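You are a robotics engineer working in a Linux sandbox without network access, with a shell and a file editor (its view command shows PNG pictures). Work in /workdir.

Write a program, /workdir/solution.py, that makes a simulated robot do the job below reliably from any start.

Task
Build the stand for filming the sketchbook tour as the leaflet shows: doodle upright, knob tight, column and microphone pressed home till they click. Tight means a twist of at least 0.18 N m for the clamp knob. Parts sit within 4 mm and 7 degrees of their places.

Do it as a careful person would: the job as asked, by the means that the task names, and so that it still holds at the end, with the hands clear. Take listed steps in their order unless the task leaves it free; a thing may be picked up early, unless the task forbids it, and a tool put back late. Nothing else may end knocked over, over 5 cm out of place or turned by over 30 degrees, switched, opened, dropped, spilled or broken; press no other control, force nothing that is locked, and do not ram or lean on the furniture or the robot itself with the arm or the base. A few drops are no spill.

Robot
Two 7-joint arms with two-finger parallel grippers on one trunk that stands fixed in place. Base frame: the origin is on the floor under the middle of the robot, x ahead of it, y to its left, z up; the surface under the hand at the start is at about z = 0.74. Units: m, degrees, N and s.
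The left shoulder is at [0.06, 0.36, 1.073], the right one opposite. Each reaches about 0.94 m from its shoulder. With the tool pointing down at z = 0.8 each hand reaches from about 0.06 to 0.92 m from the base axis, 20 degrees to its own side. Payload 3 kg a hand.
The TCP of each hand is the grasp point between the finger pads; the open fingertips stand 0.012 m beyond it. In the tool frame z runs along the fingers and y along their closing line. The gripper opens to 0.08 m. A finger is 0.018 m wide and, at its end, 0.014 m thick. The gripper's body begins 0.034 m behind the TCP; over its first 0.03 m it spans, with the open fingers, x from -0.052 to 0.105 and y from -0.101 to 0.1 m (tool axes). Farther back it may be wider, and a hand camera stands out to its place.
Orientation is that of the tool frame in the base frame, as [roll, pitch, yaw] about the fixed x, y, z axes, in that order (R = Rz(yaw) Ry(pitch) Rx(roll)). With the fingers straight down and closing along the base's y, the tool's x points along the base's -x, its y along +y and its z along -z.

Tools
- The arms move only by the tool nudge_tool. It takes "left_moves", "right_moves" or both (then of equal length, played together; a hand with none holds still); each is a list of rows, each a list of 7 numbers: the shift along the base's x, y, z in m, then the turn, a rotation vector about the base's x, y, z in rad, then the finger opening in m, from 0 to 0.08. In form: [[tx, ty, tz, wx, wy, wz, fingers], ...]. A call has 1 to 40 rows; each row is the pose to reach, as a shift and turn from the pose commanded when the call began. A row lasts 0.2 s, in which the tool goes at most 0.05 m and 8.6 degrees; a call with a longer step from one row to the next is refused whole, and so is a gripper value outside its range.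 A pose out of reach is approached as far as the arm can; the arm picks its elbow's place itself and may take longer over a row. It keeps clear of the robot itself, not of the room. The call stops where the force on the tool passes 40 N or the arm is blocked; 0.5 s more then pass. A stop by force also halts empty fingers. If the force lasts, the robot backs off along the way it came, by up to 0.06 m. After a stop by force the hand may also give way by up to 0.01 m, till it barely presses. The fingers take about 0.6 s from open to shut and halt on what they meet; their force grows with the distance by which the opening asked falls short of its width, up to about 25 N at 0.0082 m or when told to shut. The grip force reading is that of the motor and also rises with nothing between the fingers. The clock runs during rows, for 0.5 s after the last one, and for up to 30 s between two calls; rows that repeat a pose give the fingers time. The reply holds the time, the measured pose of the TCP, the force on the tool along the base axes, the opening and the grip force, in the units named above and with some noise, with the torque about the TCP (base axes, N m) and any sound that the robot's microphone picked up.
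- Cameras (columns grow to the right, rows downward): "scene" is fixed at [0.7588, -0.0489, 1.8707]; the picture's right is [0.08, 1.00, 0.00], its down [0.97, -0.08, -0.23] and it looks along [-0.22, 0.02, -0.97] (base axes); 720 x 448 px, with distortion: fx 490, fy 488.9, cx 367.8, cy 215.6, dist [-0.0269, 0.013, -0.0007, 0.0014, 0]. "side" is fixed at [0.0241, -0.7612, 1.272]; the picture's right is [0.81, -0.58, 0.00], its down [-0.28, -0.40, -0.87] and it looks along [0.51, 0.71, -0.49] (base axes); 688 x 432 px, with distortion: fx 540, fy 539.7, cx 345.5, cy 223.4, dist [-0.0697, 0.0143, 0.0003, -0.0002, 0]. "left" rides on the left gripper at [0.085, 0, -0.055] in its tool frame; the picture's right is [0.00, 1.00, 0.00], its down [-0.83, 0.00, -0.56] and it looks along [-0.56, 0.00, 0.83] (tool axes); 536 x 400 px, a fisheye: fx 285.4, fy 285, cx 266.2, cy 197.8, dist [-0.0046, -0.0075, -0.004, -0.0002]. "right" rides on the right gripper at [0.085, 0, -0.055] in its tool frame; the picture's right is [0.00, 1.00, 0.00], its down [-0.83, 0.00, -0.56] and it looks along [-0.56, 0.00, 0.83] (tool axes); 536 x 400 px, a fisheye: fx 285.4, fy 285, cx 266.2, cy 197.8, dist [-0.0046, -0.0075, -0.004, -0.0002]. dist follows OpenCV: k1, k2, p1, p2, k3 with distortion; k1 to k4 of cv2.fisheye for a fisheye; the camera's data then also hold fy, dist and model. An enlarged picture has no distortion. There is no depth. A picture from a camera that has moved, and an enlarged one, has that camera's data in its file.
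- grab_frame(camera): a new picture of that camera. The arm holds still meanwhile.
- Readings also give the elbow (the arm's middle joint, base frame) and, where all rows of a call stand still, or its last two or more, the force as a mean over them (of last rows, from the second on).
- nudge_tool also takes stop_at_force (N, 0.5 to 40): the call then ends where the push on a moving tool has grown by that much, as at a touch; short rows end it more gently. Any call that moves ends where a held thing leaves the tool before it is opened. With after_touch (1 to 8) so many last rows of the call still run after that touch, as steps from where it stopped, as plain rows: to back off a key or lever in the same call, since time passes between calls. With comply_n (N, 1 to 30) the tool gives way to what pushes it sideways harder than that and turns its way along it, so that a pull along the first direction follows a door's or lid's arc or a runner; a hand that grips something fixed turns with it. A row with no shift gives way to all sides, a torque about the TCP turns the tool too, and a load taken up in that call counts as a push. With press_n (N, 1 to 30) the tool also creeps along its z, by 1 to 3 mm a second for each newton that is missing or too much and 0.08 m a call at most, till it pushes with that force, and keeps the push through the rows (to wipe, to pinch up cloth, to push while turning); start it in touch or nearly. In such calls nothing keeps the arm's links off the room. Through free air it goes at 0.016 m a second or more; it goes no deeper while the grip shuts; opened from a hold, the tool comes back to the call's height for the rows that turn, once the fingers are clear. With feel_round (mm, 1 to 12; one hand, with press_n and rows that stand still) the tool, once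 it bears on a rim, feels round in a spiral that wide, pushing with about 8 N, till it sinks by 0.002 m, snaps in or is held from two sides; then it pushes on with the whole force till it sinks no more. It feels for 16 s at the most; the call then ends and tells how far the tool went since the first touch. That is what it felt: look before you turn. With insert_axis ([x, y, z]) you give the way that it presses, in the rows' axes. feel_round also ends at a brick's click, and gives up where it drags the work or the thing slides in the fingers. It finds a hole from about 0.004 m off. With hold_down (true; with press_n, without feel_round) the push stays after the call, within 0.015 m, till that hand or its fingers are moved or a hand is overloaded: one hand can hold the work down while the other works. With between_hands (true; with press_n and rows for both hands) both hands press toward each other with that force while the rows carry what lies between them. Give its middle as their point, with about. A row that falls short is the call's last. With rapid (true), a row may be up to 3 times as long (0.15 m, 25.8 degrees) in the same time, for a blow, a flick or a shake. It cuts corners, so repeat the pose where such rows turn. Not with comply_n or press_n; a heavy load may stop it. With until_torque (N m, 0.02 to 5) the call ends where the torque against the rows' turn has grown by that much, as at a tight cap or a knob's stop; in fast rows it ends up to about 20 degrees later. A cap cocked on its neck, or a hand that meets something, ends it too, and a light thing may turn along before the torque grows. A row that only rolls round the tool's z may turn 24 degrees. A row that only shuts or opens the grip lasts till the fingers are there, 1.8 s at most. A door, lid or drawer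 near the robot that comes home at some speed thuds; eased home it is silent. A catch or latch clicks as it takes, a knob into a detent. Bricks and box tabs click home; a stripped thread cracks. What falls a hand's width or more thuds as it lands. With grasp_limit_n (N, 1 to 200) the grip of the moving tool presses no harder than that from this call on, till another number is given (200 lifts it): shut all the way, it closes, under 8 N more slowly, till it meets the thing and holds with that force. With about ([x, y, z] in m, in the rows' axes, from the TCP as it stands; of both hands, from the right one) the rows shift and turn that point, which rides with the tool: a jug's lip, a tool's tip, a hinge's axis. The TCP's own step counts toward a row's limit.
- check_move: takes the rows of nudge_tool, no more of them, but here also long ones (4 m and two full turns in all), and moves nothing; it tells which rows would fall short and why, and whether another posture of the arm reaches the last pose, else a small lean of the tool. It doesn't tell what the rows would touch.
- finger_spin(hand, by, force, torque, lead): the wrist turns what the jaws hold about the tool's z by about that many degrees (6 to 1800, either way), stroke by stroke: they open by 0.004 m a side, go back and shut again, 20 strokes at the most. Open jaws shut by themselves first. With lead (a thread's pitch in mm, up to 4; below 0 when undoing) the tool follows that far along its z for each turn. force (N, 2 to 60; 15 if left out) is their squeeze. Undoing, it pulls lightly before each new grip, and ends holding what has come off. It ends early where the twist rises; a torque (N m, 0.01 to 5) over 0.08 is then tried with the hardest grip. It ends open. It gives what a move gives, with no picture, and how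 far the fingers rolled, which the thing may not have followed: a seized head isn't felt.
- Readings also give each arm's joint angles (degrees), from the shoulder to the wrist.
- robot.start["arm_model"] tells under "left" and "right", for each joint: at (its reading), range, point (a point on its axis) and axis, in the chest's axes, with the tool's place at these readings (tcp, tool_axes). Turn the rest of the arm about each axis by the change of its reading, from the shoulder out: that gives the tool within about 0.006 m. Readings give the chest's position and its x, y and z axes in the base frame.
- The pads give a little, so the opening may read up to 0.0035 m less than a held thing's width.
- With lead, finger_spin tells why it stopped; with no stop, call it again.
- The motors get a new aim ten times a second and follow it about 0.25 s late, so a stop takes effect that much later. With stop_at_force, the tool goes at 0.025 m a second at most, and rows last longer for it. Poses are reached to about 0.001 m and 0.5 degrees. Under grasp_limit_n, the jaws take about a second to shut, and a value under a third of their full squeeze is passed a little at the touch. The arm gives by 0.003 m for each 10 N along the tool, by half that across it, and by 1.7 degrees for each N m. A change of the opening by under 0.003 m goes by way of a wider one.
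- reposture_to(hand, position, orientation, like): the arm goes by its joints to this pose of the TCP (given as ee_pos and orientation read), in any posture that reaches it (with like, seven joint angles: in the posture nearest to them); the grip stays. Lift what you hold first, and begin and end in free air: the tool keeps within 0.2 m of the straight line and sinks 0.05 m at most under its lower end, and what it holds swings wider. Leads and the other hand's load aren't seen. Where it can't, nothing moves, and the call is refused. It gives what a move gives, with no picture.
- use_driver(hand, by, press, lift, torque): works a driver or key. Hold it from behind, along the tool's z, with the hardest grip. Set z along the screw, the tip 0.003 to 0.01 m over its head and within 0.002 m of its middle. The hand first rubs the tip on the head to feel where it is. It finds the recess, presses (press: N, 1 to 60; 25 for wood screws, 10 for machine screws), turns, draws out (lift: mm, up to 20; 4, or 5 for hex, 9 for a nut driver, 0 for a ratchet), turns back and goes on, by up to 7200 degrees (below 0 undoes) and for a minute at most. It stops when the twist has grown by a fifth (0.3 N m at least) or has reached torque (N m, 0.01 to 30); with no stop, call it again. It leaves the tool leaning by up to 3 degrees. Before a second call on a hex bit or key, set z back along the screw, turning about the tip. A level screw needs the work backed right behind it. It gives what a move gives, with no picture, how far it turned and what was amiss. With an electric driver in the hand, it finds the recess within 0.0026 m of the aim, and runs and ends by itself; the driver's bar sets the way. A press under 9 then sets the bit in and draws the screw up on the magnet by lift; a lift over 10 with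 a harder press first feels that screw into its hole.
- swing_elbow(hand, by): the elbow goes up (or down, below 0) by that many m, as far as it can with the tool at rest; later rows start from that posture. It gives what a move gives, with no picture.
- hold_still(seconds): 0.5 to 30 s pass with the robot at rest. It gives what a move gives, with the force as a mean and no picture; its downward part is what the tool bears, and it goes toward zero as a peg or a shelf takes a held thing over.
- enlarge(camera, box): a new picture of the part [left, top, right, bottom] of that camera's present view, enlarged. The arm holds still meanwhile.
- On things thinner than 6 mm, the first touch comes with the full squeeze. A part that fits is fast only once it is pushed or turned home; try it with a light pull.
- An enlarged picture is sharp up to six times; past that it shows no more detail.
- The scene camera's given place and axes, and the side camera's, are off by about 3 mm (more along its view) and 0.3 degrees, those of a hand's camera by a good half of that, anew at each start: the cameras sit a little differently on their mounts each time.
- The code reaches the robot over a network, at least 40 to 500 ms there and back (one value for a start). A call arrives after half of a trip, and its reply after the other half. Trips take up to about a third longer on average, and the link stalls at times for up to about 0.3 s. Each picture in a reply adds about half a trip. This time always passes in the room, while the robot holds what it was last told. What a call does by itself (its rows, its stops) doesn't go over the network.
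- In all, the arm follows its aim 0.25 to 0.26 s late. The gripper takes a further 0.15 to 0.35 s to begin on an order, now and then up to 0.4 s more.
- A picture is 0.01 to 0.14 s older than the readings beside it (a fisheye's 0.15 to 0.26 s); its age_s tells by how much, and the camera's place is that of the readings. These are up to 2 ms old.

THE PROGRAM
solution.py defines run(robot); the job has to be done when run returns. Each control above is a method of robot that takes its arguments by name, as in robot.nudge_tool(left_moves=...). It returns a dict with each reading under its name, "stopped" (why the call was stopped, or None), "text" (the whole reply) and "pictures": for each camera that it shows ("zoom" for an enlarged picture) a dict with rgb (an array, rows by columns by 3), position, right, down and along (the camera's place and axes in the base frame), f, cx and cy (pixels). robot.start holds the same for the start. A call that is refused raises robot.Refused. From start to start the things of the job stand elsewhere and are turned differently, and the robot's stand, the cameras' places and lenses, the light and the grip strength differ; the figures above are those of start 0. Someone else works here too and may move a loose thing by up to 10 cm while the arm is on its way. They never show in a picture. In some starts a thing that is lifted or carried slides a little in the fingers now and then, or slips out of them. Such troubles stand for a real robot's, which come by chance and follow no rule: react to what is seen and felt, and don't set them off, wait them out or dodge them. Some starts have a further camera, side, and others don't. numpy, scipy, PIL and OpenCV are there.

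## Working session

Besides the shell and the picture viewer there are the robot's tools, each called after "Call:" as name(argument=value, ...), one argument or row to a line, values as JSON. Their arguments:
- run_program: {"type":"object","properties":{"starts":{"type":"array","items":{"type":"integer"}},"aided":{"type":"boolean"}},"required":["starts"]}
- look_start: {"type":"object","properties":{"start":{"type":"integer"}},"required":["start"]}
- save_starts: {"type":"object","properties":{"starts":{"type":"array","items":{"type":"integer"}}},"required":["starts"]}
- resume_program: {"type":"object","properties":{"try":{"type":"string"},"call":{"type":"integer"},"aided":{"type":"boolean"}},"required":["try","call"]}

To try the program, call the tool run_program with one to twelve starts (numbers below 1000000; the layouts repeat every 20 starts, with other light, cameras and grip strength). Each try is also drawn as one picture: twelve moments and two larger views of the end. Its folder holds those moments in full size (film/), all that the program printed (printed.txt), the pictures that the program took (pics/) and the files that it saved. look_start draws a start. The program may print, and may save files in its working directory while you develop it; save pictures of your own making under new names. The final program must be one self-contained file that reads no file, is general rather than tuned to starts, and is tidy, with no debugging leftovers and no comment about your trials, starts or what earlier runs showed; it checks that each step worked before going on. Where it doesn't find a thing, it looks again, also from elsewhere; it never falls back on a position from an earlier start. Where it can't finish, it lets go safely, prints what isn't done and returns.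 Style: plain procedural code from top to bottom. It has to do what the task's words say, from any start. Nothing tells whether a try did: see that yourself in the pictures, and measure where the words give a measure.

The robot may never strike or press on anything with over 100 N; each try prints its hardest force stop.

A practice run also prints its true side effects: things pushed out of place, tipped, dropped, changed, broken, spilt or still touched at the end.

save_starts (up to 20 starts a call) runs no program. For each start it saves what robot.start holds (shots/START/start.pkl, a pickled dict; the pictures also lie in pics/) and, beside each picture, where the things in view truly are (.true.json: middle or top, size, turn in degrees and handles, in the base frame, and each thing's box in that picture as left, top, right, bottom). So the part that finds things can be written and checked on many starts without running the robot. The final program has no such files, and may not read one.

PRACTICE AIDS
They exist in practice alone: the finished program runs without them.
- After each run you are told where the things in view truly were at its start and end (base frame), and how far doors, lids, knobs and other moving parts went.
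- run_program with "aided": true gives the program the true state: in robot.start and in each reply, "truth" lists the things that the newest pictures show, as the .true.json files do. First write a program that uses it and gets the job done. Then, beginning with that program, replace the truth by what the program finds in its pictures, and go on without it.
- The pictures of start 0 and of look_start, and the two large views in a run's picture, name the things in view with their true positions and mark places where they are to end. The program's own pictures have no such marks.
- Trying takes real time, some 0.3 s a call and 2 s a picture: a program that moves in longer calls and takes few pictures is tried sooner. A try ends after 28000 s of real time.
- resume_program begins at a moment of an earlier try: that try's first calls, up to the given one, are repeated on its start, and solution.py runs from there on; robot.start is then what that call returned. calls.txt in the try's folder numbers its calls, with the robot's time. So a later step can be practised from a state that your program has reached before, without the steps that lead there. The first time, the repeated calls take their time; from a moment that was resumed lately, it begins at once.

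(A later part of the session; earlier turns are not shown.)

```bash
cd /workdir; cat mk.sh; ./mk.sh final; sed -n 1,295p solution.py
```

```text
#!/bin/bash
# mk.sh [final]  builds solution.py
cd /workdir/dev
cat p1_geom.py p1b_parts.py p2_see.py p3_robot.py p4_find.py p5_plan.py p6_job.py > ../solution.py
[ "$1" = final ] || cat dbg.py >> ../solution.py
[ -n "$2" ] && echo "RESUME='$2'" >> ../solution.py
python3 -m py_compile ../solution.py && wc -l ../solution.py
2312 ../solution.py
from contextlib import suppress
from functools import lru_cache
from itertools import islice, product
from types import SimpleNamespace

import cv2
import numpy as np
from scipy.spatial import ConvexHull, cKDTree
from scipy.spatial.transform import Rotation

MM = 0.001
UP = np.array([0.0, 0.0, 1.0])
AROUND = np.vstack([np.eye(3), -np.eye(3)])


# ---------------------------------------------------------------- poses

def pose(place=(0, 0, 0), turn=(0, 0, 0)):
    """4x4 pose from a place (m) and a rotation vector (degrees)."""
    T = np.eye(4)
    T[:3, :3] = Rotation.from_rotvec(np.radians(turn)).as_matrix()
    T[:3, 3] = place
    return T


def inverse(T):
    out = np.eye(4)
    out[:3, :3] = T[:3, :3].T
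    out[:3, 3] = -T[:3, :3].T @ T[:3, 3]
    return out


def carry(T, points):
    return np.asarray(points) @ T[:3, :3].T + T[:3, 3]


def shifted(T, by):
    out = T.copy()
    out[..., :3, 3] += by
    return out


def levelled(T):
    return pose(T[:3, 3], (0, 0, np.degrees(np.arctan2(T[1, 0], T[0, 0]))))


def turn_between(A, B):
    """Rotation vector (rad, base axes) that takes the orientation of A to that of B."""
    return Rotation.from_matrix(B[:3, :3] @ A[:3, :3].T).as_rotvec()


def degrees_between(A, B):
    return np.degrees(np.linalg.norm(turn_between(A, B)))


def distance(A, B):
    return np.linalg.norm(A[:3, 3] - B[:3, 3])


def nudged(T, step, about):
    """T after a small shift and turn (six numbers) about a point."""
    out = np.eye(4)
    out[:3, :3] = Rotation.from_rotvec(step[3:]).as_matrix()
    out[:3, 3] = about + step[:3] - out[:3, :3] @ about
    return out @ T


def unit(v):
    return v / np.maximum(np.linalg.norm(v, axis=-1, keepdims=True), 1e-12)


# ---------------------------------------------------------------- shapes (sizes in mm)

def solid(colour, levels, x=0.0, y=0.0):
    """A skin over a run of rounded rectangles (half x, half y, corner radius, z), from below, outside first.

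    The colour is one name, or one for each band between two levels."""
    widest = max(level[2] for level in levels)
    steps = 0 if widest == 0 else 2 if widest < 2.2 else 4 if widest < 20 else 10
    rings = []
    for a, b, r, z in levels:
        ring = []
        for corner, (sx, sy) in enumerate([(1, 1), (-1, 1), (-1, -1), (1, -1)]):
            for angle in np.radians(90 * corner + np.linspace(0, 90, steps + 1)):
                ring.append([x + sx * (a - r) + r * np.cos(angle), y + sy * (b - r) + r * np.sin(angle), z])
        rings.append(ring)
    return colour, np.array(rings) * MM


def block(colour, a, b, low, high, x=0.0, y=0.0, r=0.0):
    return solid(colour, [(0, 0, 0, low), (a, b, r, low), (a, b, r, high), (0, 0, 0, high)], x, y)


def turned(colour, profile, x=0.0, y=0.0):
    return solid(colour, [(r, r, r, z) for r, z in profile], x, y)


def square(colour, profile, x=0.0, y=0.0):
    return solid(colour, [(a, a, 0, z) for a, z in profile], x, y)


def tapered(colour, levels):
    """A block whose sides may slope, from levels (x, x, y, y, z) listed from below."""
    rings = []
    for xa, xb, ya, yb, z in levels:
        (x0, x1), (y0, y1) = sorted((xa, xb)), sorted((ya, yb))
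        rings.append([[x1, y1, z], [x0, y1, z], [x0, y0, z], [x1, y0, z]])
    rings = np.array(rings) * MM
    ends = np.repeat(rings.mean(1, keepdims=True), 4, 1)
    return colour, np.concatenate([ends[:1], rings, ends[-1:]])


def fluted(colour, profile):
    """A round thing with nine lobes."""
    angles = np.radians(np.arange(0, 360, 40)[:, None] + [-13.3, -8.3, 8.3, 13.3]).ravel()
    outline = np.column_stack([np.cos(angles), np.sin(angles), 0 * angles]) * np.tile([0.917, 1, 1, 0.917], 9)[:, None]
    return colour, np.array([r * outline + z * UP for r, z in profile]) * MM


def pillow(colour, a, b, low, high, r):
    """A block with all its edges rounded."""
    arc = [(r * (1 - np.sin(t)), r * (1 - np.cos(t))) for t in np.radians([0, 22.5, 45, 67.5, 90])]
    lower = [(a - d, b - d, r - d, low + h) for d, h in arc]
    upper = [(a - d, b - d, r - d, high - h) for d, h in arc[::-1]]
    return solid(colour, [(0, 0, 0, low)] + lower + upper + [(0, 0, 0, high)])


def build_model(solids, spacing=1.5):
    """Faces, sample points on edges and sample points on faces of a list of solids."""
    faces, normals, colours = [], [], []
    points, tangents, sides, skin, skin_face = [], [], [], [], []
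    for colour, rings in solids:
        fresh = np.linalg.norm(rings - np.roll(rings, 1, 1), axis=2).max(0) > 1e-7
        rings = rings[:, fresh]
        count, around = rings.shape[:2]
        index = -np.ones((count, around), int)
        for i in range(count - 1):
            for j in range(around):
                k = (j + 1) % around
                quad = np.array([rings[i, j], rings[i, k], rings[i + 1, k], rings[i + 1, j]])
                normal = np.cross(quad[2] - quad[0], quad[3] - quad[1])
                if np.linalg.norm(normal) < 1e-12:
                    continue
                index[i, j] = len(faces)
                amount = int(np.linalg.norm(normal) / 2 / (2 * spacing * MM) ** 2 + len(faces) * 0.618 % 1)
                u, v = ((np.arange(amount)[:, None] + len(faces)) * [0.7549, 0.5698] % 1).T
                w0, w1 = np.linalg.norm(quad[1] - quad[0]), np.linalg.norm(quad[2] - quad[3])
                if abs(w1 - w0) > 1e-6:
                    v = (np.sqrt(w0 ** 2 + v * (w1 ** 2 - w0 ** 2)) - w0) / (w1 - w0)
                skin.extend(np.stack([(1 - u) * (1 - v), u * (1 - v), u * v, (1 - u) * v], 1) @ quad)
                skin_face += [len(faces)] * amount
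                faces.append(quad)
                normals.append(unit(normal))
                colours.append(colour if isinstance(colour, str) else colour[i])
        if np.allclose(rings[0], rings[-1]):
            index[-1] = index[-2]
        for i in range(count - 1):
            for j in range(around):
                across = (rings[i, j], rings[i, (j + 1) % around], index[i, j], index[i - 1, j])
                along = (rings[i, j], rings[i + 1, j], index[i, j], index[i, j - 1])
                for start, end, one, other in (across, along):
                    length = np.linalg.norm(end - start)
                    if one < 0 or other < 0 or length < 1e-5 or normals[one] @ normals[other] > 0.9999:
                        continue
                    amount = max(1, round(length / (spacing * MM)))
                    for t in (np.arange(amount) + 0.5) / amount:
                        points.append(start + t * (end - start))
                        tangents.append((end - start) / amount)
                        sides.append((one, other))
    model = dict(faces=faces, normals=normals, colours=colours, points=points, tangents=tangents,
                 sides=sides, skin=skin, skin_face=skin_face)
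    model = {key: np.array(value) for key, value in model.items()}
    model['crease'] = np.einsum('ij,ij->i', *model['normals'][model['sides'].T]) < 0.85
    corners = model['faces'].reshape(-1, 3)
    model['middle'] = (corners.min(0) + corners.max(0)) / 2
    model['half'] = corners.max(0) - model['middle']
    model['shell'] = np.concatenate([model['skin'], model['points'][::2]])
    model['radius'] = np.linalg.norm(corners - model['middle'], axis=1).max()
    return model


def sleeve(colour, height):
    return square([colour, colour, colour, 'hole'], [(8.7, 0), (13, 0), (13, height), (8.7, height), (8.7, 0)])


def pin(low, high, x, y):
    return turned('steel', [(2.9, low), (2.9, high - 1.5), (1.9, high), (0, high)], x, y)


def brackets(colour, a, b, thick, long, low, high, x=0.0):
    """Four corner angles."""
    out = []
    for sx, sy in [(1, 1), (1, -1), (-1, 1), (-1, -1)]:
        out.append(block(colour, thick / 2, long / 2, low, high, x + sx * (a - thick / 2), sy * (b - long / 2)))
        out.append(block(colour, (long - thick) / 2, thick / 2, low, high,
                         x + sx * (a - (long + thick) / 2), sy * (b - thick / 2)))
    return out


def leaning_sheet(colour, half_width, foot, top, height):
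    _, rings = block(colour, 1.5, half_width, 0, height)
    rings[..., 0] += foot * MM + rings[..., 2] * (top - foot) / height
    return colour, rings


def gripper_model(opening):
    """The fingers and the palm as they hide things from the hand's camera, in the tool frame."""
    half = opening / MM / 2
    levels = [(11.5, 10, 27, -38), (11.5, 10, 27, -23), (9.5, 7, 15.5, -5.1), (9.5, 0, 15.5, -5), (9.5, 0, 15.5, 11.5)]
    fingers = [tapered('black', [(-x, x, side * (half + inner), side * (half + outer), z)
                                 for x, inner, outer, z in levels]) for side in (1, -1)]
    return build_model(fingers + [block('grey', 21, 100, -90, -36)], 20)


# Every part has its origin on its underside, and the axes that it has in the finished stand:
# z up, x from the book toward the column.
BOARD = [block('board', 140, 130, 0, 6), block('board', 140, 2, 6, 10, y=128), block('board', 140, 2, 6, 10, y=-128)]
SOLIDS = {
    'base': [block('black', 100, 100, 0, 13.7, r=2), block('blue', 98, 98, 13.7, 14.3),
             square('black', [(0, 14.3), (19, 14.3), (19, 43.6), (10.3, 43.6), (8.8, 41.2), (8.8, 14.4)], 70.7),
             solid('black', [(35.1, 18.2, 0, 14.3), (35.1, 18.2, 0, 21.6), (34.6, 17.5, 0, 21.6), (32.5, 15.3, 0, 18.5),
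                             (32.5, 15.3, 0, 14.3)], 55.2, -62.1),
             pin(14.3, 22, -30, 51.4), pin(14.3, 22, -30, -51.4)],
    'battery': [pillow('green', 32, 15, 0, 20, 2.7)],
    'rest': [block('wood', 29.1, 59.3, 0, 9, r=4), block('wood', 22.2, 34.9, 9, 17.2),
             *[turned('hole', [(3.7, 9), (3.7, 9.1), (0, 9.1)], 0, y) for y in (51.5, -51.5)],
             *brackets('wood', 29.2, 41.9, 3.8, 12, 9, 20.2)],
    'book': [block('purple', 24.5, 37, 0, 2.2, r=3), block('page', 22.5, 31.1, 2.2, 6.5)],
    'column': [square('steel', [(0, 0), (6.5, 0), (8, 2.6), (8, 26.3), (12.8, 26.3), (12.8, 30.2), (7.6, 30.2),
                                (7.6, 161.3), (5.6, 167.6), (0, 167.6)]),
               turned('steel', [(2.9, 167.6), (2.9, 177), (1.4, 179.3), (0, 179.3)])],
    'long spacer': [sleeve('grey', 60)],
    'ring light': [sleeve('black', 22), block('black', 19, 7.8, 0, 11.3, -32),
                   turned('white', [(34, 2.9), (50.1, 2.9), (50.1, 11.3), (34, 11.3), (34, 2.9)], -99.8)],
    'short spacer': [sleeve('orange', 35)],
    'arm': [sleeve('black', 22), block('black', 31, 10.8, 0, 10, -44), pin(10, 16.8, -48, 0),
            solid('black', [(12.4, 12.4, 12.4, 0), (25, 33.1, 2, 0), (25, 33.1, 2, 4.4), (12.4, 12.4, 12.4, 4.4),
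                            (12.4, 12.4, 12.4, 0)], -100.3),
            *brackets('black', 24.6, 32.6, 2.4, 12.3, 4.4, 10, -100.3)],
    'knob': [turned('red', [(3.3, 6), (3.3, 0), (12, 0), (12, 6)]), fluted('red', [(3.4, 6), (16, 6), (16, 18), (3.4, 18), (3.4, 6)])],
    'microphone': [turned('black', [(0, 0), (8, 0), (8, 9), (7.8, 9), (7.9, 20.2)]),
                   turned('yellow', [(0, 20.2), (8.8, 20.2), (10.5, 23.2), (10.5, 34.6), (9.7, 37.3), (7.7, 39.6),
                                     (4.6, 41.3), (0, 42)])],
    'camera': [turned('black', [(0, 0), (11.4, 0), (11.4, 10.4)]), pillow('teal', 20.1, 28, 10.4, 36.5, 4.3),
               block('black', 15.1, 22, 36.5, 36.7)],
    'left board': BOARD + [block('board', 16, 5, 6, 15, 110, 45), block('board', 16, 5, 6, 15, 110, -45),
                           block('board', 22, 12, 6, 14, -85, -75),
                           turned('board', [(19, 6), (19, 18), (12, 18), (12, 6)], 19, -70)],
    'right board': BOARD + [block('board', 15, 22, 6, 14, -100.5, -72)],
    'leaflet': [leaning_sheet('paper', 210, -95, 57, 265)],
}

# Ranges of log(red / green), log(blue / green) and log brightness, where the table top has TABLE_COLOUR.
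TABLE_COLOUR = np.array([135.0, 138.0, 125.0])
COLOURS = {
    'black': [(-0.10, 0.10), (-0.15, 0.05), (2.6, 4.2)],
    'blue': [(-0.36, -0.16), (0.02, 0.15), (4.1, 5.2)],
    'board': [(0.04, 0.16), (-0.34, -0.16), (4.5, 5.4)],
    'green': [(-1.20, -0.42), (-0.95, -0.38), (3.3, 4.9)],
    'grey': [(-0.06, 0.05), (-0.11, 0.03), (3.4, 4.85)],
    'hole': [(-0.20, 0.80), (-0.70, 0.05), (2.6, 4.3)],
    'orange': [(0.42, 1.00), (-0.95, -0.33), (3.2, 5.1)],
    'page': [(-0.28, 0.08), (-0.18, 0.14), (4.5, 5.6)],
    'paper': [(-0.04, 0.04), (-0.09, 0.00), (4.9, 5.6)],
    'purple': [(0.08, 0.35), (0.08, 0.50), (3.0, 4.5)],
    'red': [(0.70, 1.60), (-0.22, 0.03), (3.3, 5.0)],
    'steel': [(-0.04, 0.15), (-0.33, 0.03), (4.2, 5.7)],
    'teal': [(-0.90, -0.28), (-0.22, -0.02), (3.4, 4.9)],
    'white': [(-0.03, 0.03), (-0.09, 0.01), (4.9, 5.7)],
    'wood': [(0.11, 0.28), (-0.50, -0.26), (3.9, 5.2)],
    'yellow': [(0.08, 0.38), (-1.70, -0.80), (3.8, 5.3)],
}
SHADES = {'black': -1, 'blue': 1, 'white': 1, 'page': 1}
MODELS = {name: build_model(solids, 3.0 if 'board' in name else 5.0 if name == 'leaflet' else 1.5)
          for name, solids in SOLIDS.items()}
LEAFLET_PROP = build_model([leaning_sheet('paper', 200, 95, 50, 230)], 10.0)
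MODELS['leaflet']['shell'] = np.concatenate([MODELS['leaflet']['shell'], LEAFLET_PROP['shell']])

# Coarse models to search with. Of the leaflet only the lower part may be in the picture.
SKETCHES = {name: [build_model(solids, 1.8 + 60 * MODELS[name]['radius'])] for name, solids in SOLIDS.items()}
SKETCHES['leaflet'].append(build_model([leaning_sheet('paper', 210, -95, -38, 100)], 12.0))

# Turn about z (degrees) after which a thing looks the same; 0 for round ones.
PERIOD = {'base': 360, 'battery': 180, 'rest': 180, 'book': 180, 'column': 90, 'long spacer': 90, 'ring light': 360,
          'short spacer': 90, 'arm': 360, 'knob': 40, 'microphone': 0, 'camera': 180, 'left board': 360,
          'right board': 360, 'leaflet': 360}

# The turns (degrees) in which a part can rest other than upright.
TUMBLES = {'battery': [(90, 0, 0)], 'rest': [(180, 0, 0)], 'book': [(180, 0, 0)], 'column': [(90, 0, 0)],
           'long spacer': [(90, 0, 0)], 'ring light': [(179.9, 0, 6.5)], 'short spacer': [(90, 0, 0)],
           'arm': [(179.8, 0, 8.6)], 'knob': [(90, 0, 0), (180, 0, 0)], 'microphone': [(84, 0, 0)],
           'camera': [(32, 0, 0), (0, 51, 0), (90, 0, 0), (0, 90, 0), (180, 0, 0)]}


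# ---------------------------------------------------------------- seeing a known shape
```

```bash
cd /workdir; for s in 72 76 77 78 79 80 81 82; do echo == $s; grep -iE 'hardest|thud|CAPPED|Traceback' runs/027_start$s/log.txt | cut -c1-200 | head -6; done; cat dev/dbg.py
```

```text
== 72
== 76
== 77
== 78
== 79
== 80
  #388 t1036.9 nudge l 24  [448.8 128.2 991.6 -60.4 -12.9  -7.7] F [0.2, 0.1, 0.2] o 0.0001 q [ 26 -15   4 152  16  31 -44] {'stopped': 'stopped in row 9 (left hand): the held thing left the tool; the
== 81
== 82


# ---- development hooks (not part of the final program)
import pickle, time, traceback, os
np.set_printoptions(suppress=True, precision=2, linewidth=200)
cv2.setNumThreads(1)
_LOG = {}
def log(*a):
    if 'f' not in _LOG: _LOG['f'] = open('log.txt', 'a')
    print(*a, file=_LOG['f'], flush=True)
_call, _best_fit, _plan_move, _run, _hand_view = call, best_fit, plan_move, run, hand_view
_NAMES = {'base':'filming stand base','battery':'battery pack','rest':'book rest','book':'open doodle book','column':'square column','long spacer':'long spacer','ring light':'ring light','short spacer':'short spacer','arm':'camera arm','knob':'clamp knob','microphone':'microphone','camera':'small camera'}
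def call(job, control, **a):
    _LOG['job'] = job
    r = _call(job, control, **a)
    _LOG['n'] = _LOG.get('n', 0) + 1
    if 'truth' in r: _LOG.setdefault('truth', {}).update({t['name']: t for t in r['truth']})
    if control not in ('enlarge', 'check_move'):
        h = a.get('hand') or ('left' if 'left_moves' in a else 'right')
        extra = {k: v for k, v in a.items() if 'moves' not in k and k not in ('hand',)}
        odd = {k: v for k, v in r.items() if not k.startswith(('left_', 'right_', 'chest', 'left j', 'right j')) and k not in ('text', 'time', 'pictures', 'truth') and v}
        log('  #%d t%.1f' % (_LOG['n'], r.get('time', 0)), control[:5], h[0], len(a.get(h + '_moves', [])), extra or '', (unfold(h, tool(job, h)) * [1e3, 1e3, 1e3, 1, 1, 1]).round(1), 'F', r[h + '_wrist_force'], 'o', r[h + '_opening'], 'q', np.round(r[h + '_joint angles']).astype(int), str(odd).replace('the force on the tool changed by as much as was asked; the commanded pose now lies', 'touch') if odd else '')
    elif control == 'check_move' and 'fall short' in r['text']: log('  check:', r['text'][:200])
    return r
def _overlay(view, items, r=10):
    im = np.ascontiguousarray((255 * np.clip(view['rgb'] / 255, 0, 1) ** 0.8).astype(np.uint8))
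    for model, T in items:
        idx, out = visible_edges(view, model, T)
        for p, o in zip(project(view, carry(T, model['points'][idx])), out): cv2.circle(im, (int(p[0] * 16), int(p[1] * 16)), r, (255, 0, 255) if o else (0, 255, 255), -1, cv2.LINE_AA, 4)
    return im[..., ::-1]
def hand_view(job, hand, points):
    v = _hand_view(job, hand, points); v['n'] = _LOG['n']; v['tool'] = tool(job, hand); v['opening'] = job.readings[hand + '_opening']
    names = {id(m): k for k, m in MODELS.items()}
    os.makedirs('v', exist_ok=True)
    pickle.dump(dict(v, rgb=cv2.imencode('.jpg', np.clip(v['rgb'] / job.gain[hand], 0, 255).round().astype(np.uint8), [1, 97])[1], gain=job.gain[hand], slopes={}, blockers=[(names[id(m)], T) for m, T in v['blockers'] if id(m) in names]), open('v/%03d.pkl' % v['n'], 'wb'))
    return v
def best_fit(views, name, starts, spread, *a, **k):
    t = time.process_time(); score, T = _best_fit(views, name, starts, spread, *a, **k)
    who = traceback.extract_stack()[-2].name; m = MODELS[name]['middle']; tr = _LOG.get('truth', {}).get(_NAMES.get(name))
    ax = k.get('axes', a[1] if len(a) > 1 else np.eye(3))
    log('fit', who, name, 'v', [v.get('n') for v in views], 'x%d' % len(starts), 'score %.2f' % score, 'moved', ax.T @ (carry(T, m) - carry(starts[0], m)) / MM, ax.T @ np.degrees(turn_between(starts[0], T)), 'err', ((carry(T, m) - tr['centre']) / MM).round(1) if tr else '', '%.1fs' % (time.process_time() - t))
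    if who != 'refresh_neighbours' and 'n' in views[-1]:
        cv2.imwrite('v/%03d_%s_%s.jpg' % (views[-1]['n'], who, name.replace(' ', '')), _overlay(views[-1], [(MODELS[name], T)]))
        pickle.dump(dict(name=name, views=[v['n'] for v in views], starts=starts, T=T, score=score, who=who, spread=spread, axes=ax), open('v/%03d_%s_%s.fit' % (views[-1]['n'], who, name.replace(' ', '')), 'wb'))
    return score, T
def plan_move(job, name, *a, **k):
    t = time.process_time(); p = _plan_move(job, name, *a, **k)
    log('plan', name, p and (p.hand, 'stand' if p.onto_stand else 'ASIDE', 'cost %.1f' % p.cost, 'tcp', (inverse(p.grip)[:3, 3] / MM).round(1), 'pick', unfold(p.hand, p.pick)[3:].round(), 'place', unfold(p.hand, p.goal @ inverse(p.grip))[3:].round(), 'fall', p.fall / MM), '%.1fs' % (time.process_time() - t))
    return p
def _save(job, tag):
    pickle.dump(({k: v for k, v in vars(job).items() if k not in ('robot', 'readings')}, {k: dict(p, rgb=np.zeros(p['rgb'].shape[:2] + (0,))) for k, p in job.robot.start['pictures'].items()}, _LOG['n'], {k: v for k, v in job.readings.items() if k not in ('pictures', 'truth', 'arm_model')}), open('state_%03d_%s.pkl' % (_LOG['n'], tag.replace(' ', '')), 'wb'))
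_fit_part, _put_in_place, _begin, _height_over, _scene_view, _sightings = fit_part, put_in_place, begin, height_over, scene_view, sightings
def fit_part(job, name):
    if job.held and RESUME: put_in_place(job); return
    _save(job, name); log('=====', name, 'at call', _LOG['n'], 'cpu %.0f' % time.process_time())
    return _fit_part(job, name)
def put_in_place(job):
    _save(job, 'held' + job.held.name)
    return _put_in_place(job)
_note_fitted = note_fitted
def note_fitted(job, name):
    r = _note_fitted(job, name)
    tr = _LOG.get('truth')
    if tr:
        t = lambda n: tr[_NAMES[n]]
        B = pose(np.array(t('base')['centre']) - MODELS['base']['middle'] * UP, (0, 0, t('base').get('yaw', t('base').get('turn', 0)) + 90)); W = {'base': B}
        for n in job.fitted[1:]: W[n] = W[SEATS[n][0]] @ pose(np.array(SEATS[n][1]) * MM)
        if len(job.fitted) == 2: log('truth', t('base'))
        log('TRUE', 'base', t('base')['centre'], t('base').get('yaw'), '; '.join('%s %s %s' % (n[:4], ((t(n)['centre'] - middle_of(n, W[n])) / MM).round(1), t(n).get('yaw')) for n in job.fitted[1:] if len(job.fitted) == 12 or n in job.fitted[-1:] + ['column']))
    return r
def height_over(job, goal):
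    h = _height_over(job, goal); D = inverse(goal) @ tool(job, job.held.hand) @ job.held.grip
    if _LOG.get('h') != _LOG['n']: log('   over', (D[:3, 3] / MM).round(1), np.degrees(turn_between(np.eye(4), D)).round(1))
    _LOG['h'] = _LOG['n']
    return h
def scene_view(job):
    v = _scene_view(job); os.makedirs('v', exist_ok=True)
    cv2.imwrite('v/%03d_scene.jpg' % _LOG['n'], np.clip(v['rgb'], 0, 255).astype(np.uint8)[..., ::-1], [1, 92])
    pickle.dump(dict(v, rgb=None, blockers=[]), open('v/%03d_scene.pkl' % _LOG['n'], 'wb'))
    return v
def sightings(view, name, *a, **k):
    t = time.process_time(); r = _sightings(view, name, *a, **k)
    log('sight', name, view.get('n', 'scene'), [('%.2f' % s, middle_of(name, T).round(3).tolist(), round(float(T[2, 2]), 1)) for s, T in r[:2]], '%.1fs' % (time.process_time() - t))
    return r
class Cap(BaseException): pass
def _init(self, *a):
    Exception.__init__(self, *a); log('SETBACK', *a)
    _LOG.setdefault('sb', []).append(a[0])
    if 'job' in _LOG: _save(_LOG['job'], 'setback')
    if _LOG['sb'][-9:].count(a[0]) >= (6 if 'slipped' in a[0] else 4) or _LOG.get('n', 0) > 1300: raise Cap()
Setback.__init__ = _init
RESUME = None
def begin(job):
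    if RESUME:
        state, pictures, _LOG['n'] = pickle.load(open(RESUME, 'rb'))[:3]; _LOG['job'] = job
        vars(job).update(state); job.robot.start['pictures'] = pictures
        for arm in job.arms.values():
            if 'limits' in arm: arm['easy'] = arm.pop('limits'); arm['range'] = np.radians([[-164,164],[-99,99],[-164,164],[6,174],[-164,164],[-33,179],[-209,119]]).T
        return
    _begin(job)
    log('survey', {k: (T[:3, 3] / MM).round(1).tolist() for k, T in job.mount.items()}, job.gain, 'cpu %.0f' % time.process_time())
_read_arm = read_arm
def read_arm(start, hand):
    return None if RESUME else _read_arm(start, hand)
def run(robot):
    _LOG.clear()
    try: _run(robot)
    except Cap: print('CAPPED'); log('CAPPED')
    except Exception:
        log(traceback.format_exc()); print(traceback.format_exc()[-600:])
    log('cpu %.0f' % time.process_time())
```

Call:
run_program(
  starts=[100,101,102,103,104,105,106,107],
)

```text
start 100: the program ran to its end; ended at 1120 s after 419 calls; force stops 0; side effects: none; picture: runs/028_start100/film.png
truly, at the start (base frame, m): long spacer middle [0.561, -0.319, 0.776], turned -41.0 degrees; ring light middle [0.566, 0.39, 0.757], turned -102.0 degrees; short spacer middle [0.44, -0.028, 0.758], turned 33.0 degrees; camera arm middle [0.838, -0.179, 0.751], turned -4.0 degrees; small camera middle [0.45, 0.059, 0.758], turned 30.0 degrees; battery pack middle [0.459, 0.264, 0.762], turned -116.0 degrees; book rest middle [0.507, -0.427, 0.75], turned -162.0 degrees; open doodle book middle [0.446, -0.282, 0.758], turned -93.0 degrees; square column middle [0.682, 0.335, 0.763], turned -92.0 degrees; clamp knob middle [0.586, -0.129, 0.755], turned -142.0 degrees; microphone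 middle [0.618, -0.191, 0.767], turned 24.0 degrees; stand parts board middle [0.549, -0.216, 0.747], turned -93.0 degrees; filming stand base middle [0.61, 0.05, 0.762], turned -90.0 degrees; filming stand leaflet middle [0.842, 0.136, 0.873], turned -85.0 degrees; yellow t-shirt middle [0.761, -0.528, 0.777], its own corners (two of the hem, then the upper outer ends) [[0.68, -0.484, 0.742], [0.848, -0.459, 0.752], [0.826, -0.514, 0.741], [0.726, -0.529, 0.741]], the middle of its top edge [0.848, -0.589, 0.746], 19% lying open; stand parts board middle [0.572, 0.327, 0.749], turned -89.0 degrees
truly, at the end (base frame, m): long spacer middle [0.68, 0.051, 0.818], turned 90.0 degrees; ring light middle [0.611, 0.049, 0.859], turned -89.0 degrees; short spacer middle [0.68, 0.051, 0.888], turned 1.0 degrees; camera arm middle [0.625, 0.049, 0.916], turned -89.0 degrees; small camera middle [0.581, 0.049, 0.917], turned 91.0 degrees; battery pack middle [0.666, -0.011, 0.766], turned -90.0 degrees; book rest middle [0.581, 0.051, 0.766], turned -90.0 degrees; open doodle book middle [0.581, 0.051, 0.776], turned -90.0 degrees; square column middle [0.68, 0.051, 0.847], turned -89.0 degrees; clamp knob middle [0.68, 0.051, 0.936], turned 145.0 degrees; microphone middle [0.633, 0.05, 0.936], turned 49.0 degrees
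Setback: the battery slipped out of the fingers
The stand is built.

start 101: the program ran to its end; ended at 776 s after 341 calls; force stops 0; side effects: none; picture: runs/028_start101/film.png
truly, at the start (base frame, m): long spacer middle [0.675, -0.445, 0.77], turned -154.0 degrees; ring light middle [0.473, 0.23, 0.757], turned -94.0 degrees; short spacer middle [0.667, -0.53, 0.758], turned 96.0 degrees; camera arm middle [0.676, -0.294, 0.751], turned 5.0 degrees; small camera middle [0.372, -0.179, 0.758], turned 120.0 degrees; battery pack middle [0.368, -0.063, 0.75], turned 46.0 degrees; book rest middle [0.478, -0.365, 0.756], turned -90.0 degrees; open doodle book middle [0.383, -0.475, 0.758], turned -90.0 degrees; square column middle [0.616, 0.17, 0.763], turned -110.0 degrees; clamp knob middle [0.527, -0.5, 0.755], turned 132.0 degrees; microphone middle [0.439, -0.227, 0.761], turned 22.0 degrees; filming stand base middle [0.56, -0.1, 0.762], turned -90.0 degrees; stand parts board middle [0.505, 0.17, 0.749], turned -94.0 degrees; filming stand leaflet middle [0.843, -0.074, 0.873], turned -89.0 degrees; stand parts board middle [0.483, -0.405, 0.747], turned -90.0 degrees
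truly, at the end (base frame, m): long spacer middle [0.63, -0.099, 0.818], turned 180.0 degrees; ring light middle [0.561, -0.099, 0.859], turned -90.0 degrees; short spacer middle [0.63, -0.1, 0.888], turned -90.0 degrees; camera arm middle [0.575, -0.1, 0.916], turned -90.0 degrees; small camera middle [0.531, -0.1, 0.917], turned 90.0 degrees; battery pack middle [0.616, -0.161, 0.766], turned -90.0 degrees; book rest middle [0.531, -0.099, 0.766], turned -90.0 degrees; open doodle book middle [0.531, -0.099, 0.776], turned -90.0 degrees; square column middle [0.63, -0.1, 0.847], turned -90.0 degrees; clamp knob middle [0.63, -0.1, 0.936], turned 131.0 degrees; microphone middle [0.582, -0.1, 0.936], turned -5.0 degrees
The stand is built.

start 102: the program ran to its end; ended at 1158 s after 432 calls; force stops 0; side effects: none; picture: runs/028_start102/film.png
truly, at the start (base frame, m): long spacer middle [0.505, -0.011, 0.77], turned 115.0 degrees; ring light middle [0.59, 0.377, 0.757], turned -87.0 degrees; short spacer middle [0.783, -0.101, 0.758], turned 87.0 degrees; camera arm middle [0.724, -0.315, 0.757], turned 108.0 degrees; small camera middle [0.609, 0.273, 0.765], turned -179.0 degrees; battery pack middle [0.499, 0.125, 0.75], turned -32.0 degrees; book rest middle [0.585, -0.179, 0.756], turned 111.0 degrees; open doodle book middle [0.51, -0.296, 0.758], turned -90.0 degrees; square column middle [0.739, 0.333, 0.763], turned -102.0 degrees; clamp knob middle [0.478, -0.404, 0.749], turned -28.0 degrees; microphone middle [0.809, -0.219, 0.761], turned 151.0 degrees; stand parts board middle [0.61, -0.225, 0.747], turned -90.0 degrees; stand parts board middle [0.629, 0.321, 0.749], turned -87.0 degrees; yellow t-shirt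 middle [0.811, -0.529, 0.777], its own corners (two of the hem, then the upper outer ends) [[0.73, -0.484, 0.742], [0.898, -0.46, 0.752], [0.876, -0.514, 0.741], [0.776, -0.53, 0.741]], the middle of its top edge [0.898, -0.589, 0.746], 19% lying open; filming stand base middle [0.66, 0.05, 0.762], turned -90.0 degrees
truly, at the end (base frame, m): long spacer middle [0.732, 0.048, 0.818], turned 0.0 degrees; ring light middle [0.664, 0.048, 0.859], turned -90.0 degrees; short spacer middle [0.733, 0.048, 0.888], turned 180.0 degrees; camera arm middle [0.677, 0.048, 0.916], turned -90.0 degrees; small camera middle [0.633, 0.048, 0.917], turned -90.0 degrees; battery pack middle [0.717, -0.013, 0.766], turned 90.0 degrees; book rest middle [0.633, 0.049, 0.766], turned 90.0 degrees; open doodle book middle [0.633, 0.049, 0.776], turned -90.0 degrees; square column middle [0.732, 0.048, 0.847], turned -90.0 degrees; clamp knob middle [0.732, 0.048, 0.936], turned -10.0 degrees; microphone middle [0.685, 0.048, 0.936], turned -166.0 degrees
Setback: the arm slipped out of the fingers
Setback: the camera slipped out of the fingers
The stand is built.

start 103: the program ran to its end; ended at 1050 s after 411 calls; force stops 0; side effects: none; picture: runs/028_start103/film.png
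truly, at the start (base frame, m): long spacer middle [0.813, 0.063, 0.77], turned -15.0 degrees; ring light middle [0.573, 0.383, 0.757], turned -90.0 degrees; short spacer middle [0.512, -0.005, 0.758], turned -123.0 degrees; camera arm middle [0.744, -0.278, 0.757], turned -28.0 degrees; small camera middle [0.499, 0.163, 0.758], turned 152.0 degrees; battery pack middle [0.551, 0.279, 0.761], turned -38.0 degrees; book rest middle [0.613, -0.192, 0.756], turned -92.0 degrees; open doodle book middle [0.513, -0.298, 0.758], turned -92.0 degrees; square column middle [0.72, 0.332, 0.763], turned -98.0 degrees; clamp knob middle [0.806, -0.153, 0.749], turned 28.0 degrees; microphone middle [0.702, -0.081, 0.761], turned 75.0 degrees; stand parts board middle [0.616, -0.232, 0.747], turned -92.0 degrees; stand parts board middle [0.61, 0.325, 0.749], turned -90.0 degrees; filming stand base middle [0.66, 0.05, 0.762], turned -90.0 degrees; yellow t-shirt middle [0.811, -0.528, 0.777], its own corners (two of the hem, then the upper outer ends) [[0.73, -0.484, 0.742], [0.898, -0.459, 0.752], [0.876, -0.514, 0.741], [0.776, -0.529, 0.741]], the middle of its top edge [0.898, -0.589, 0.746], 19% lying open
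truly, at the end (base frame, m): long spacer middle [0.73, 0.05, 0.818], turned 90.0 degrees; ring light middle [0.662, 0.051, 0.859], turned -90.0 degrees; short spacer middle [0.73, 0.05, 0.887], turned -90.0 degrees; camera arm middle [0.675, 0.05, 0.916], turned -90.0 degrees; small camera middle [0.631, 0.05, 0.917], turned -90.0 degrees; battery pack middle [0.716, -0.012, 0.766], turned 90.0 degrees; book rest middle [0.631, 0.051, 0.766], turned -90.0 degrees; open doodle book middle [0.631, 0.051, 0.776], turned -90.0 degrees; square column middle [0.73, 0.05, 0.847], turned -90.0 degrees; clamp knob middle [0.73, 0.05, 0.936], turned -35.0 degrees; microphone middle [0.682, 0.05, 0.936], turned 82.0 degrees
Setback: the camera is no longer between the fingers
The stand is built.

start 104: the program ran to its end; ended at 1080 s after 444 calls; force stops 0; side effects: none; picture: runs/028_start104/film.png
truly, at the start (base frame, m): long spacer middle [0.416, -0.263, 0.776], turned 30.0 degrees; ring light middle [0.48, 0.315, 0.757], turned -93.0 degrees; short spacer middle [0.558, -0.381, 0.763], turned -167.0 degrees; camera arm middle [0.527, -0.266, 0.757], turned 14.0 degrees; small camera middle [0.725, 0.281, 0.758], turned 68.0 degrees; battery pack middle [0.371, 0.015, 0.75], turned -124.0 degrees; book rest middle [0.439, -0.475, 0.75], turned -21.0 degrees; open doodle book middle [0.41, -0.346, 0.758], turned -90.0 degrees; square column middle [0.624, 0.257, 0.763], turned -109.0 degrees; clamp knob middle [0.338, -0.152, 0.749], turned 78.0 degrees; microphone middle [0.632, -0.247, 0.767], turned 28.0 degrees; stand parts board middle [0.51, -0.275, 0.747], turned -90.0 degrees; yellow t-shirt middle [0.711, -0.579, 0.777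], its own corners (two of the hem, then the upper outer ends) [[0.63, -0.534, 0.742], [0.798, -0.51, 0.752], [0.776, -0.564, 0.741], [0.676, -0.58, 0.741]], the middle of its top edge [0.798, -0.639, 0.746], 19% lying open; filming stand leaflet middle [0.824, -0.05, 0.873], turned -88.0 degrees; stand parts board middle [0.514, 0.255, 0.749], turned -93.0 degrees; filming stand base middle [0.56, 0.0, 0.762], turned -90.0 degrees
truly, at the end (base frame, m): long spacer middle [0.63, 0.0, 0.818], turned 0.0 degrees; ring light middle [0.561, 0.001, 0.859], turned -90.0 degrees; short spacer middle [0.63, 0.0, 0.888], turned -90.0 degrees; camera arm middle [0.575, 0.0, 0.916], turned -90.0 degrees; small camera middle [0.531, -0.001, 0.917], turned 90.0 degrees; battery pack middle [0.616, -0.061, 0.766], turned 90.0 degrees; book rest middle [0.53, 0.001, 0.766], turned 90.0 degrees; open doodle book middle [0.531, 0.001, 0.776], turned -90.0 degrees; square column middle [0.63, 0.0, 0.847], turned -90.0 degrees; clamp knob middle [0.63, 0.0, 0.936], turned 14.0 degrees; microphone middle [0.582, 0.0, 0.936], turned 51.0 degrees
Setback: the fingers met something on their way to the rest
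Setback: the rest slipped out of the fingers
Setback: the fingers met something on their way to the knob
The stand is built.

start 105: the program ran to its end; ended at 1051 s after 468 calls; force stops 0; side effects: none; picture: runs/028_start105/film.png
truly, at the start (base frame, m): long spacer middle [0.736, -0.08, 0.77], turned -26.0 degrees; ring light middle [0.541, 0.392, 0.757], turned -91.0 degrees; short spacer middle [0.577, -0.392, 0.758], turned 88.0 degrees; camera arm middle [0.703, -0.334, 0.756], turned 63.0 degrees; small camera middle [0.432, 0.138, 0.758], turned 34.0 degrees; battery pack middle [0.425, 0.026, 0.75], turned -96.0 degrees; book rest middle [0.552, -0.225, 0.756], turned 86.0 degrees; open doodle book middle [0.448, -0.274, 0.758], turned -102.0 degrees; square column middle [0.687, 0.339, 0.763], turned -107.0 degrees; clamp knob middle [0.396, -0.124, 0.749], turned -36.0 degrees; microphone middle [0.581, -0.088, 0.761], turned 134.0 degrees; stand parts board middle [0.56, -0.225, 0.747], turned -102.0 degrees; stand parts board middle [0.577, 0.333, 0.749], turned -91.0 degrees; filming stand base middle [0.61, 0.05, 0.762], turned -90.0 degrees
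truly, at the end (base frame, m): long spacer middle [0.68, 0.05, 0.818], turned -180.0 degrees; ring light middle [0.611, 0.05, 0.859], turned -90.0 degrees; short spacer middle [0.68, 0.05, 0.888], turned -180.0 degrees; camera arm middle [0.625, 0.05, 0.916], turned -90.0 degrees; small camera middle [0.581, 0.05, 0.917], turned 90.0 degrees; battery pack middle [0.665, -0.012, 0.766], turned -89.0 degrees; book rest middle [0.58, 0.049, 0.766], turned 90.0 degrees; open doodle book middle [0.58, 0.05, 0.776], turned -91.0 degrees; square column middle [0.68, 0.05, 0.847], turned -90.0 degrees; clamp knob middle [0.68, 0.05, 0.936], turned -91.0 degrees; microphone middle [0.632, 0.05, 0.936], turned 140.0 degrees
Setback: the rest slipped out of the fingers
The stand is built.

start 106: the program ran to its end; ended at 909 s after 349 calls; force stops 0; side effects: none; picture: runs/028_start106/film.png
truly, at the start (base frame, m): long spacer middle [0.349, -0.086, 0.77], turned 141.0 degrees; ring light middle [0.461, 0.283, 0.757], turned -92.0 degrees; short spacer middle [0.779, -0.393, 0.758], turned 8.0 degrees; camera arm middle [0.629, -0.313, 0.757], turned -146.0 degrees; small camera middle [0.489, 0.116, 0.765], turned -178.0 degrees; battery pack middle [0.377, 0.007, 0.75], turned 106.0 degrees; book rest middle [0.459, -0.252, 0.756], turned -167.0 degrees; open doodle book middle [0.41, -0.395, 0.758], turned -90.0 degrees; square column middle [0.606, 0.228, 0.763], turned -118.0 degrees; clamp knob middle [0.452, -0.512, 0.749], turned -122.0 degrees; microphone middle [0.677, -0.182, 0.761], turned -56.0 degrees; stand parts board middle [0.51, -0.325, 0.747], turned -90.0 degrees; filming stand leaflet middle [0.829, 0.032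, 0.873], turned -90.0 degrees; stand parts board middle [0.496, 0.224, 0.749], turned -92.0 degrees; filming stand base middle [0.56, -0.05, 0.762], turned -90.0 degrees; yellow t-shirt middle [0.711, -0.628, 0.777], its own corners (two of the hem, then the upper outer ends) [[0.63, -0.584, 0.742], [0.798, -0.559, 0.752], [0.776, -0.614, 0.741], [0.676, -0.629, 0.741]], the middle of its top edge [0.798, -0.689, 0.746], 19% lying open
truly, at the end (base frame, m): long spacer middle [0.63, -0.049, 0.818], turned -180.0 degrees; ring light middle [0.561, -0.049, 0.859], turned -90.0 degrees; short spacer middle [0.63, -0.05, 0.888], turned 90.0 degrees; camera arm middle [0.575, -0.05, 0.916], turned -90.0 degrees; small camera middle [0.531, -0.05, 0.917], turned -90.0 degrees; battery pack middle [0.616, -0.111, 0.766], turned 90.0 degrees; book rest middle [0.53, -0.049, 0.766], turned -90.0 degrees; open doodle book middle [0.53, -0.049, 0.776], turned -90.0 degrees; square column middle [0.63, -0.05, 0.847], turned -90.0 degrees; clamp knob middle [0.63, -0.05, 0.936], turned -108.0 degrees; microphone middle [0.582, -0.05, 0.936], turned -43.0 degrees
The stand is built.

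start 107: the program ran to its end; ended at 792 s after 428 calls; force stops 0; side effects: none; picture: runs/028_start107/film.png
truly, at the start (base frame, m): long spacer middle [0.456, -0.171, 0.77], turned 65.0 degrees; ring light middle [0.571, 0.201, 0.757], turned 13.0 degrees; short spacer middle [0.465, -0.095, 0.758], turned -126.0 degrees; camera arm middle [0.715, -0.298, 0.757], turned -175.0 degrees; small camera middle [0.492, -0.039, 0.758], turned 5.0 degrees; battery pack middle [0.462, 0.061, 0.757], turned 144.0 degrees; book rest middle [0.559, -0.593, 0.75], turned 176.0 degrees; open doodle book middle [0.514, -0.418, 0.758], turned -91.0 degrees; square column middle [0.72, 0.182, 0.763], turned -90.0 degrees; clamp knob middle [0.426, -0.403, 0.749], turned 36.0 degrees; microphone middle [0.683, -0.529, 0.761], turned 116.0 degrees; stand parts board middle [0.61, 0.175, 0.749], turned -90.0 degrees; filming stand base middle [0.66, -0.1, 0.762], turned -90.0 degrees; stand parts board middle [0.615, -0.349, 0.747], turned -91.0 degrees
truly, at the end (base frame, m): long spacer middle [0.456, -0.171, 0.77], turned 65.0 degrees; ring light middle [0.571, 0.201, 0.757], turned 13.0 degrees; short spacer middle [0.465, -0.095, 0.758], turned -126.0 degrees; camera arm middle [0.543, -0.709, 0.751], turned 92.0 degrees; small camera middle [0.514, -0.088, 0.76], turned 17.0 degrees; battery pack middle [0.56, -0.32, 0.761], turned -7.0 degrees; book rest middle [0.559, -0.593, 0.75], turned 176.0 degrees; open doodle book middle [0.514, -0.418, 0.758], turned -91.0 degrees; square column middle [0.72, 0.182, 0.763], turned -108.0 degrees; clamp knob middle [0.426, -0.403, 0.749], turned 36.0 degrees; microphone middle [0.683,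 -0.529, 0.761], turned 116.0 degrees
Setback: the battery slipped out of the fingers
Setback: the arm slipped out of the fingers
Setback: no grip takes the battery toward its place
Setback: no grip takes the battery toward its place
Setback: no grip takes the battery toward its place
Setback: no grip takes the battery toward its place
Setback: no grip takes the battery toward its place
Setback: no grip takes the battery toward its place
Setback: no grip takes the battery toward its place
Setback: no grip takes the battery toward its place
Setback: no grip takes the battery toward its place
Setback: no grip takes the battery toward its place
Setback: no grip takes the battery toward its place
Setback: no grip takes the battery toward its place
Setback: no grip takes the battery toward its place
Setback: no grip takes the battery toward its place
Setback: no grip takes the battery toward its place
Setback: no grip takes the battery toward its place
Setback: no grip takes the battery toward its place
Giving up: the battery could not be fitted
Not fitted: battery, rest, book, column, long spacer, ring light, short spacer, arm, knob, microphone, camera
```

View /workdir/runs/028_start107/film.png

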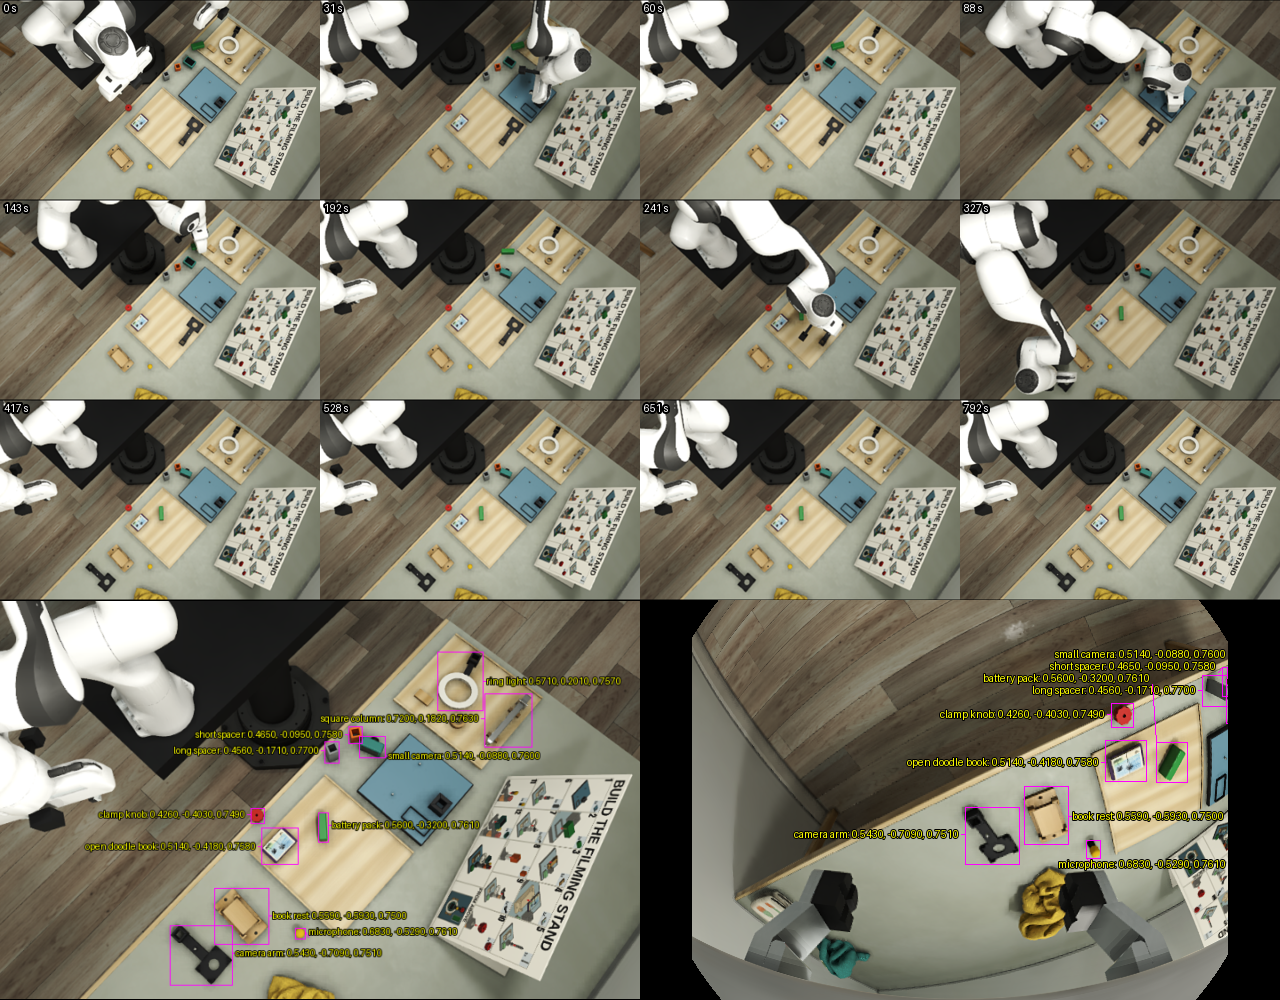

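```bash
cd /workdir; cp solution.py /tmp/solution_028.py; ls runs/028_start107 runs/028_start107/film; sed -n 50,110p runs/028_start107/calls.txt | cut -c1-150; cat dev/t_drop.py
```

```text
runs/028_start107:
calls.txt
film
film.png
pics
printed.txt
solution.py

runs/028_start107/film:
00_0s.png
01_31s.png
02_60s.png
03_88s.png
04_143s.png
05_192s.png
06_241s.png
07_327s.png
08_417s.png
09_528s.png
10_651s.png
11_792s.png
50 90.0 s nudge_tool
51 120.2 s check_move
52 123.2 s nudge_tool
53 123.4 s enlarge
54 124.4 s check_move
55 126.1 s nudge_tool
56 126.4 s enlarge
57 127.7 s check_move
58 129.4 s nudge_tool
59 129.6 s enlarge
60 132.5 s nudge_tool
61 134.8 s nudge_tool
62 136.0 s nudge_tool
63 137.1 s nudge_tool
64 140.7 s nudge_tool
65 140.9 s enlarge
66 142.8 s nudge_tool
67 143.0 s enlarge
68 145.7 s nudge_tool
69 146.2 s check_move
70 148.6 s nudge_tool
71 150.3 s nudge_tool
72 150.6 s check_move
73 155.2 s nudge_tool
74 155.4 s enlarge
75 155.8 s enlarge
76 156.1 s enlarge
77 156.5 s enlarge
78 156.8 s enlarge
79 157.2 s enlarge
80 157.5 s enlarge
81 157.9 s enlarge
82 158.2 s enlarge
83 170.4 s check_move
84 176.2 s nudge_tool
85 176.4 s enlarge
86 176.8 s check_move
87 181.0 s nudge_tool
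88 182.3 s nudge_tool
89 182.5 s enlarge
90 186.8 s check_move
91 191.6 s nudge_tool
92 191.9 s check_move
93 197.8 s nudge_tool
94 198.1 s enlarge
95 198.9 s check_move
96 200.6 s nudge_tool
97 200.8 s enlarge
98 202.7 s nudge_tool
99 205.0 s nudge_tool
100 208.5 s nudge_tool
101 208.8 s enlarge
102 210.5 s nudge_tool
103 210.7 s enlarge
104 213.5 s nudge_tool
105 213.9 s check_move
106 218.6 s nudge_tool
107 218.8 s enlarge
108 221.6 s nudge_tool
109 224.6 s nudge_tool
110 226.3 s nudge_tool
import sys
_a=sys.argv[1:]; sys.argv=sys.argv[:1]
exec(open('/workdir/dev/t_plan.py').read().split("if __name__")[0])
def dropped(seed,names=PARTS):
    rng=np.random.default_rng(seed); s=seed%20; job=mkjob(s); name=names[rng.integers(len(names))]
    if any(n not in job.where for n in PARTS): return None
    for n in PARTS[:PARTS.index(name)]: job.where[n]=seat(job,n); job.fitted.append(n)
    a,b=middle_of(name,job.where[name]),middle_of(name,seat(job,name))
    things=obstacles(job,[name]); tree=cKDTree(things)
    turns=turns_to_rest_in(name); k=rng.integers(len(turns))
    for _ in range(200):
        p=a+rng.random()*(b-a)+rng.normal(0,0.04,3); p[2]=level_at(job,p)
        T=pose(p,(0,0,rng.random()*360))@resting(name,turns[k])
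        pts=carry(T,MODELS[name]['shell'])
        if (level_at(job,pts)>p[2]+1e-4).any() or (p[:2]@job.table_top[:,:2].T+job.table_top[:,2]).max()>0: continue
        high=pts[pts[:,2]>p[2]+0.004]
        near=things[(things[:,2]>p[2]+0.002)&(things[:,2]<pts[:,2].max())]
        if cKDTree(near[:,:2]).query(pts[:,:2])[0].min()<0.003: continue
        job.where[name]=T; return job,name,turns[k]
if __name__=='__main__':
  names=_a[2].split(',') if len(_a)>2 else PARTS
  for seed in range(int(_a[0]),int(_a[1])):
    r=dropped(seed,names)
    if not r: continue
    job,name,turn=r; o=[]; t=time.time(); rel=carry(inverse(job.where['base']),middle_of(name,job.where[name]))/MM
    ok=False
    for _ in range(7):
        try: p=plan_next(job,name)
        except Setback: break
        o.append('%s%s %.0f'%('' if p.name==name else p.name[:4]+':',p.hand[0]+('' if p.onto_stand else '>%.1f'%p.goal[2,2]),p.cost))
        if p.onto_stand: ok=True; break
        job.where[p.name]=p.goal; job.cleared.append(p.name)
    print(seed,'ok  ' if ok else 'FAIL',name,turn,rel.round(),' | '.join(o),'%.0fs'%(time.time()-t),flush=True)
```

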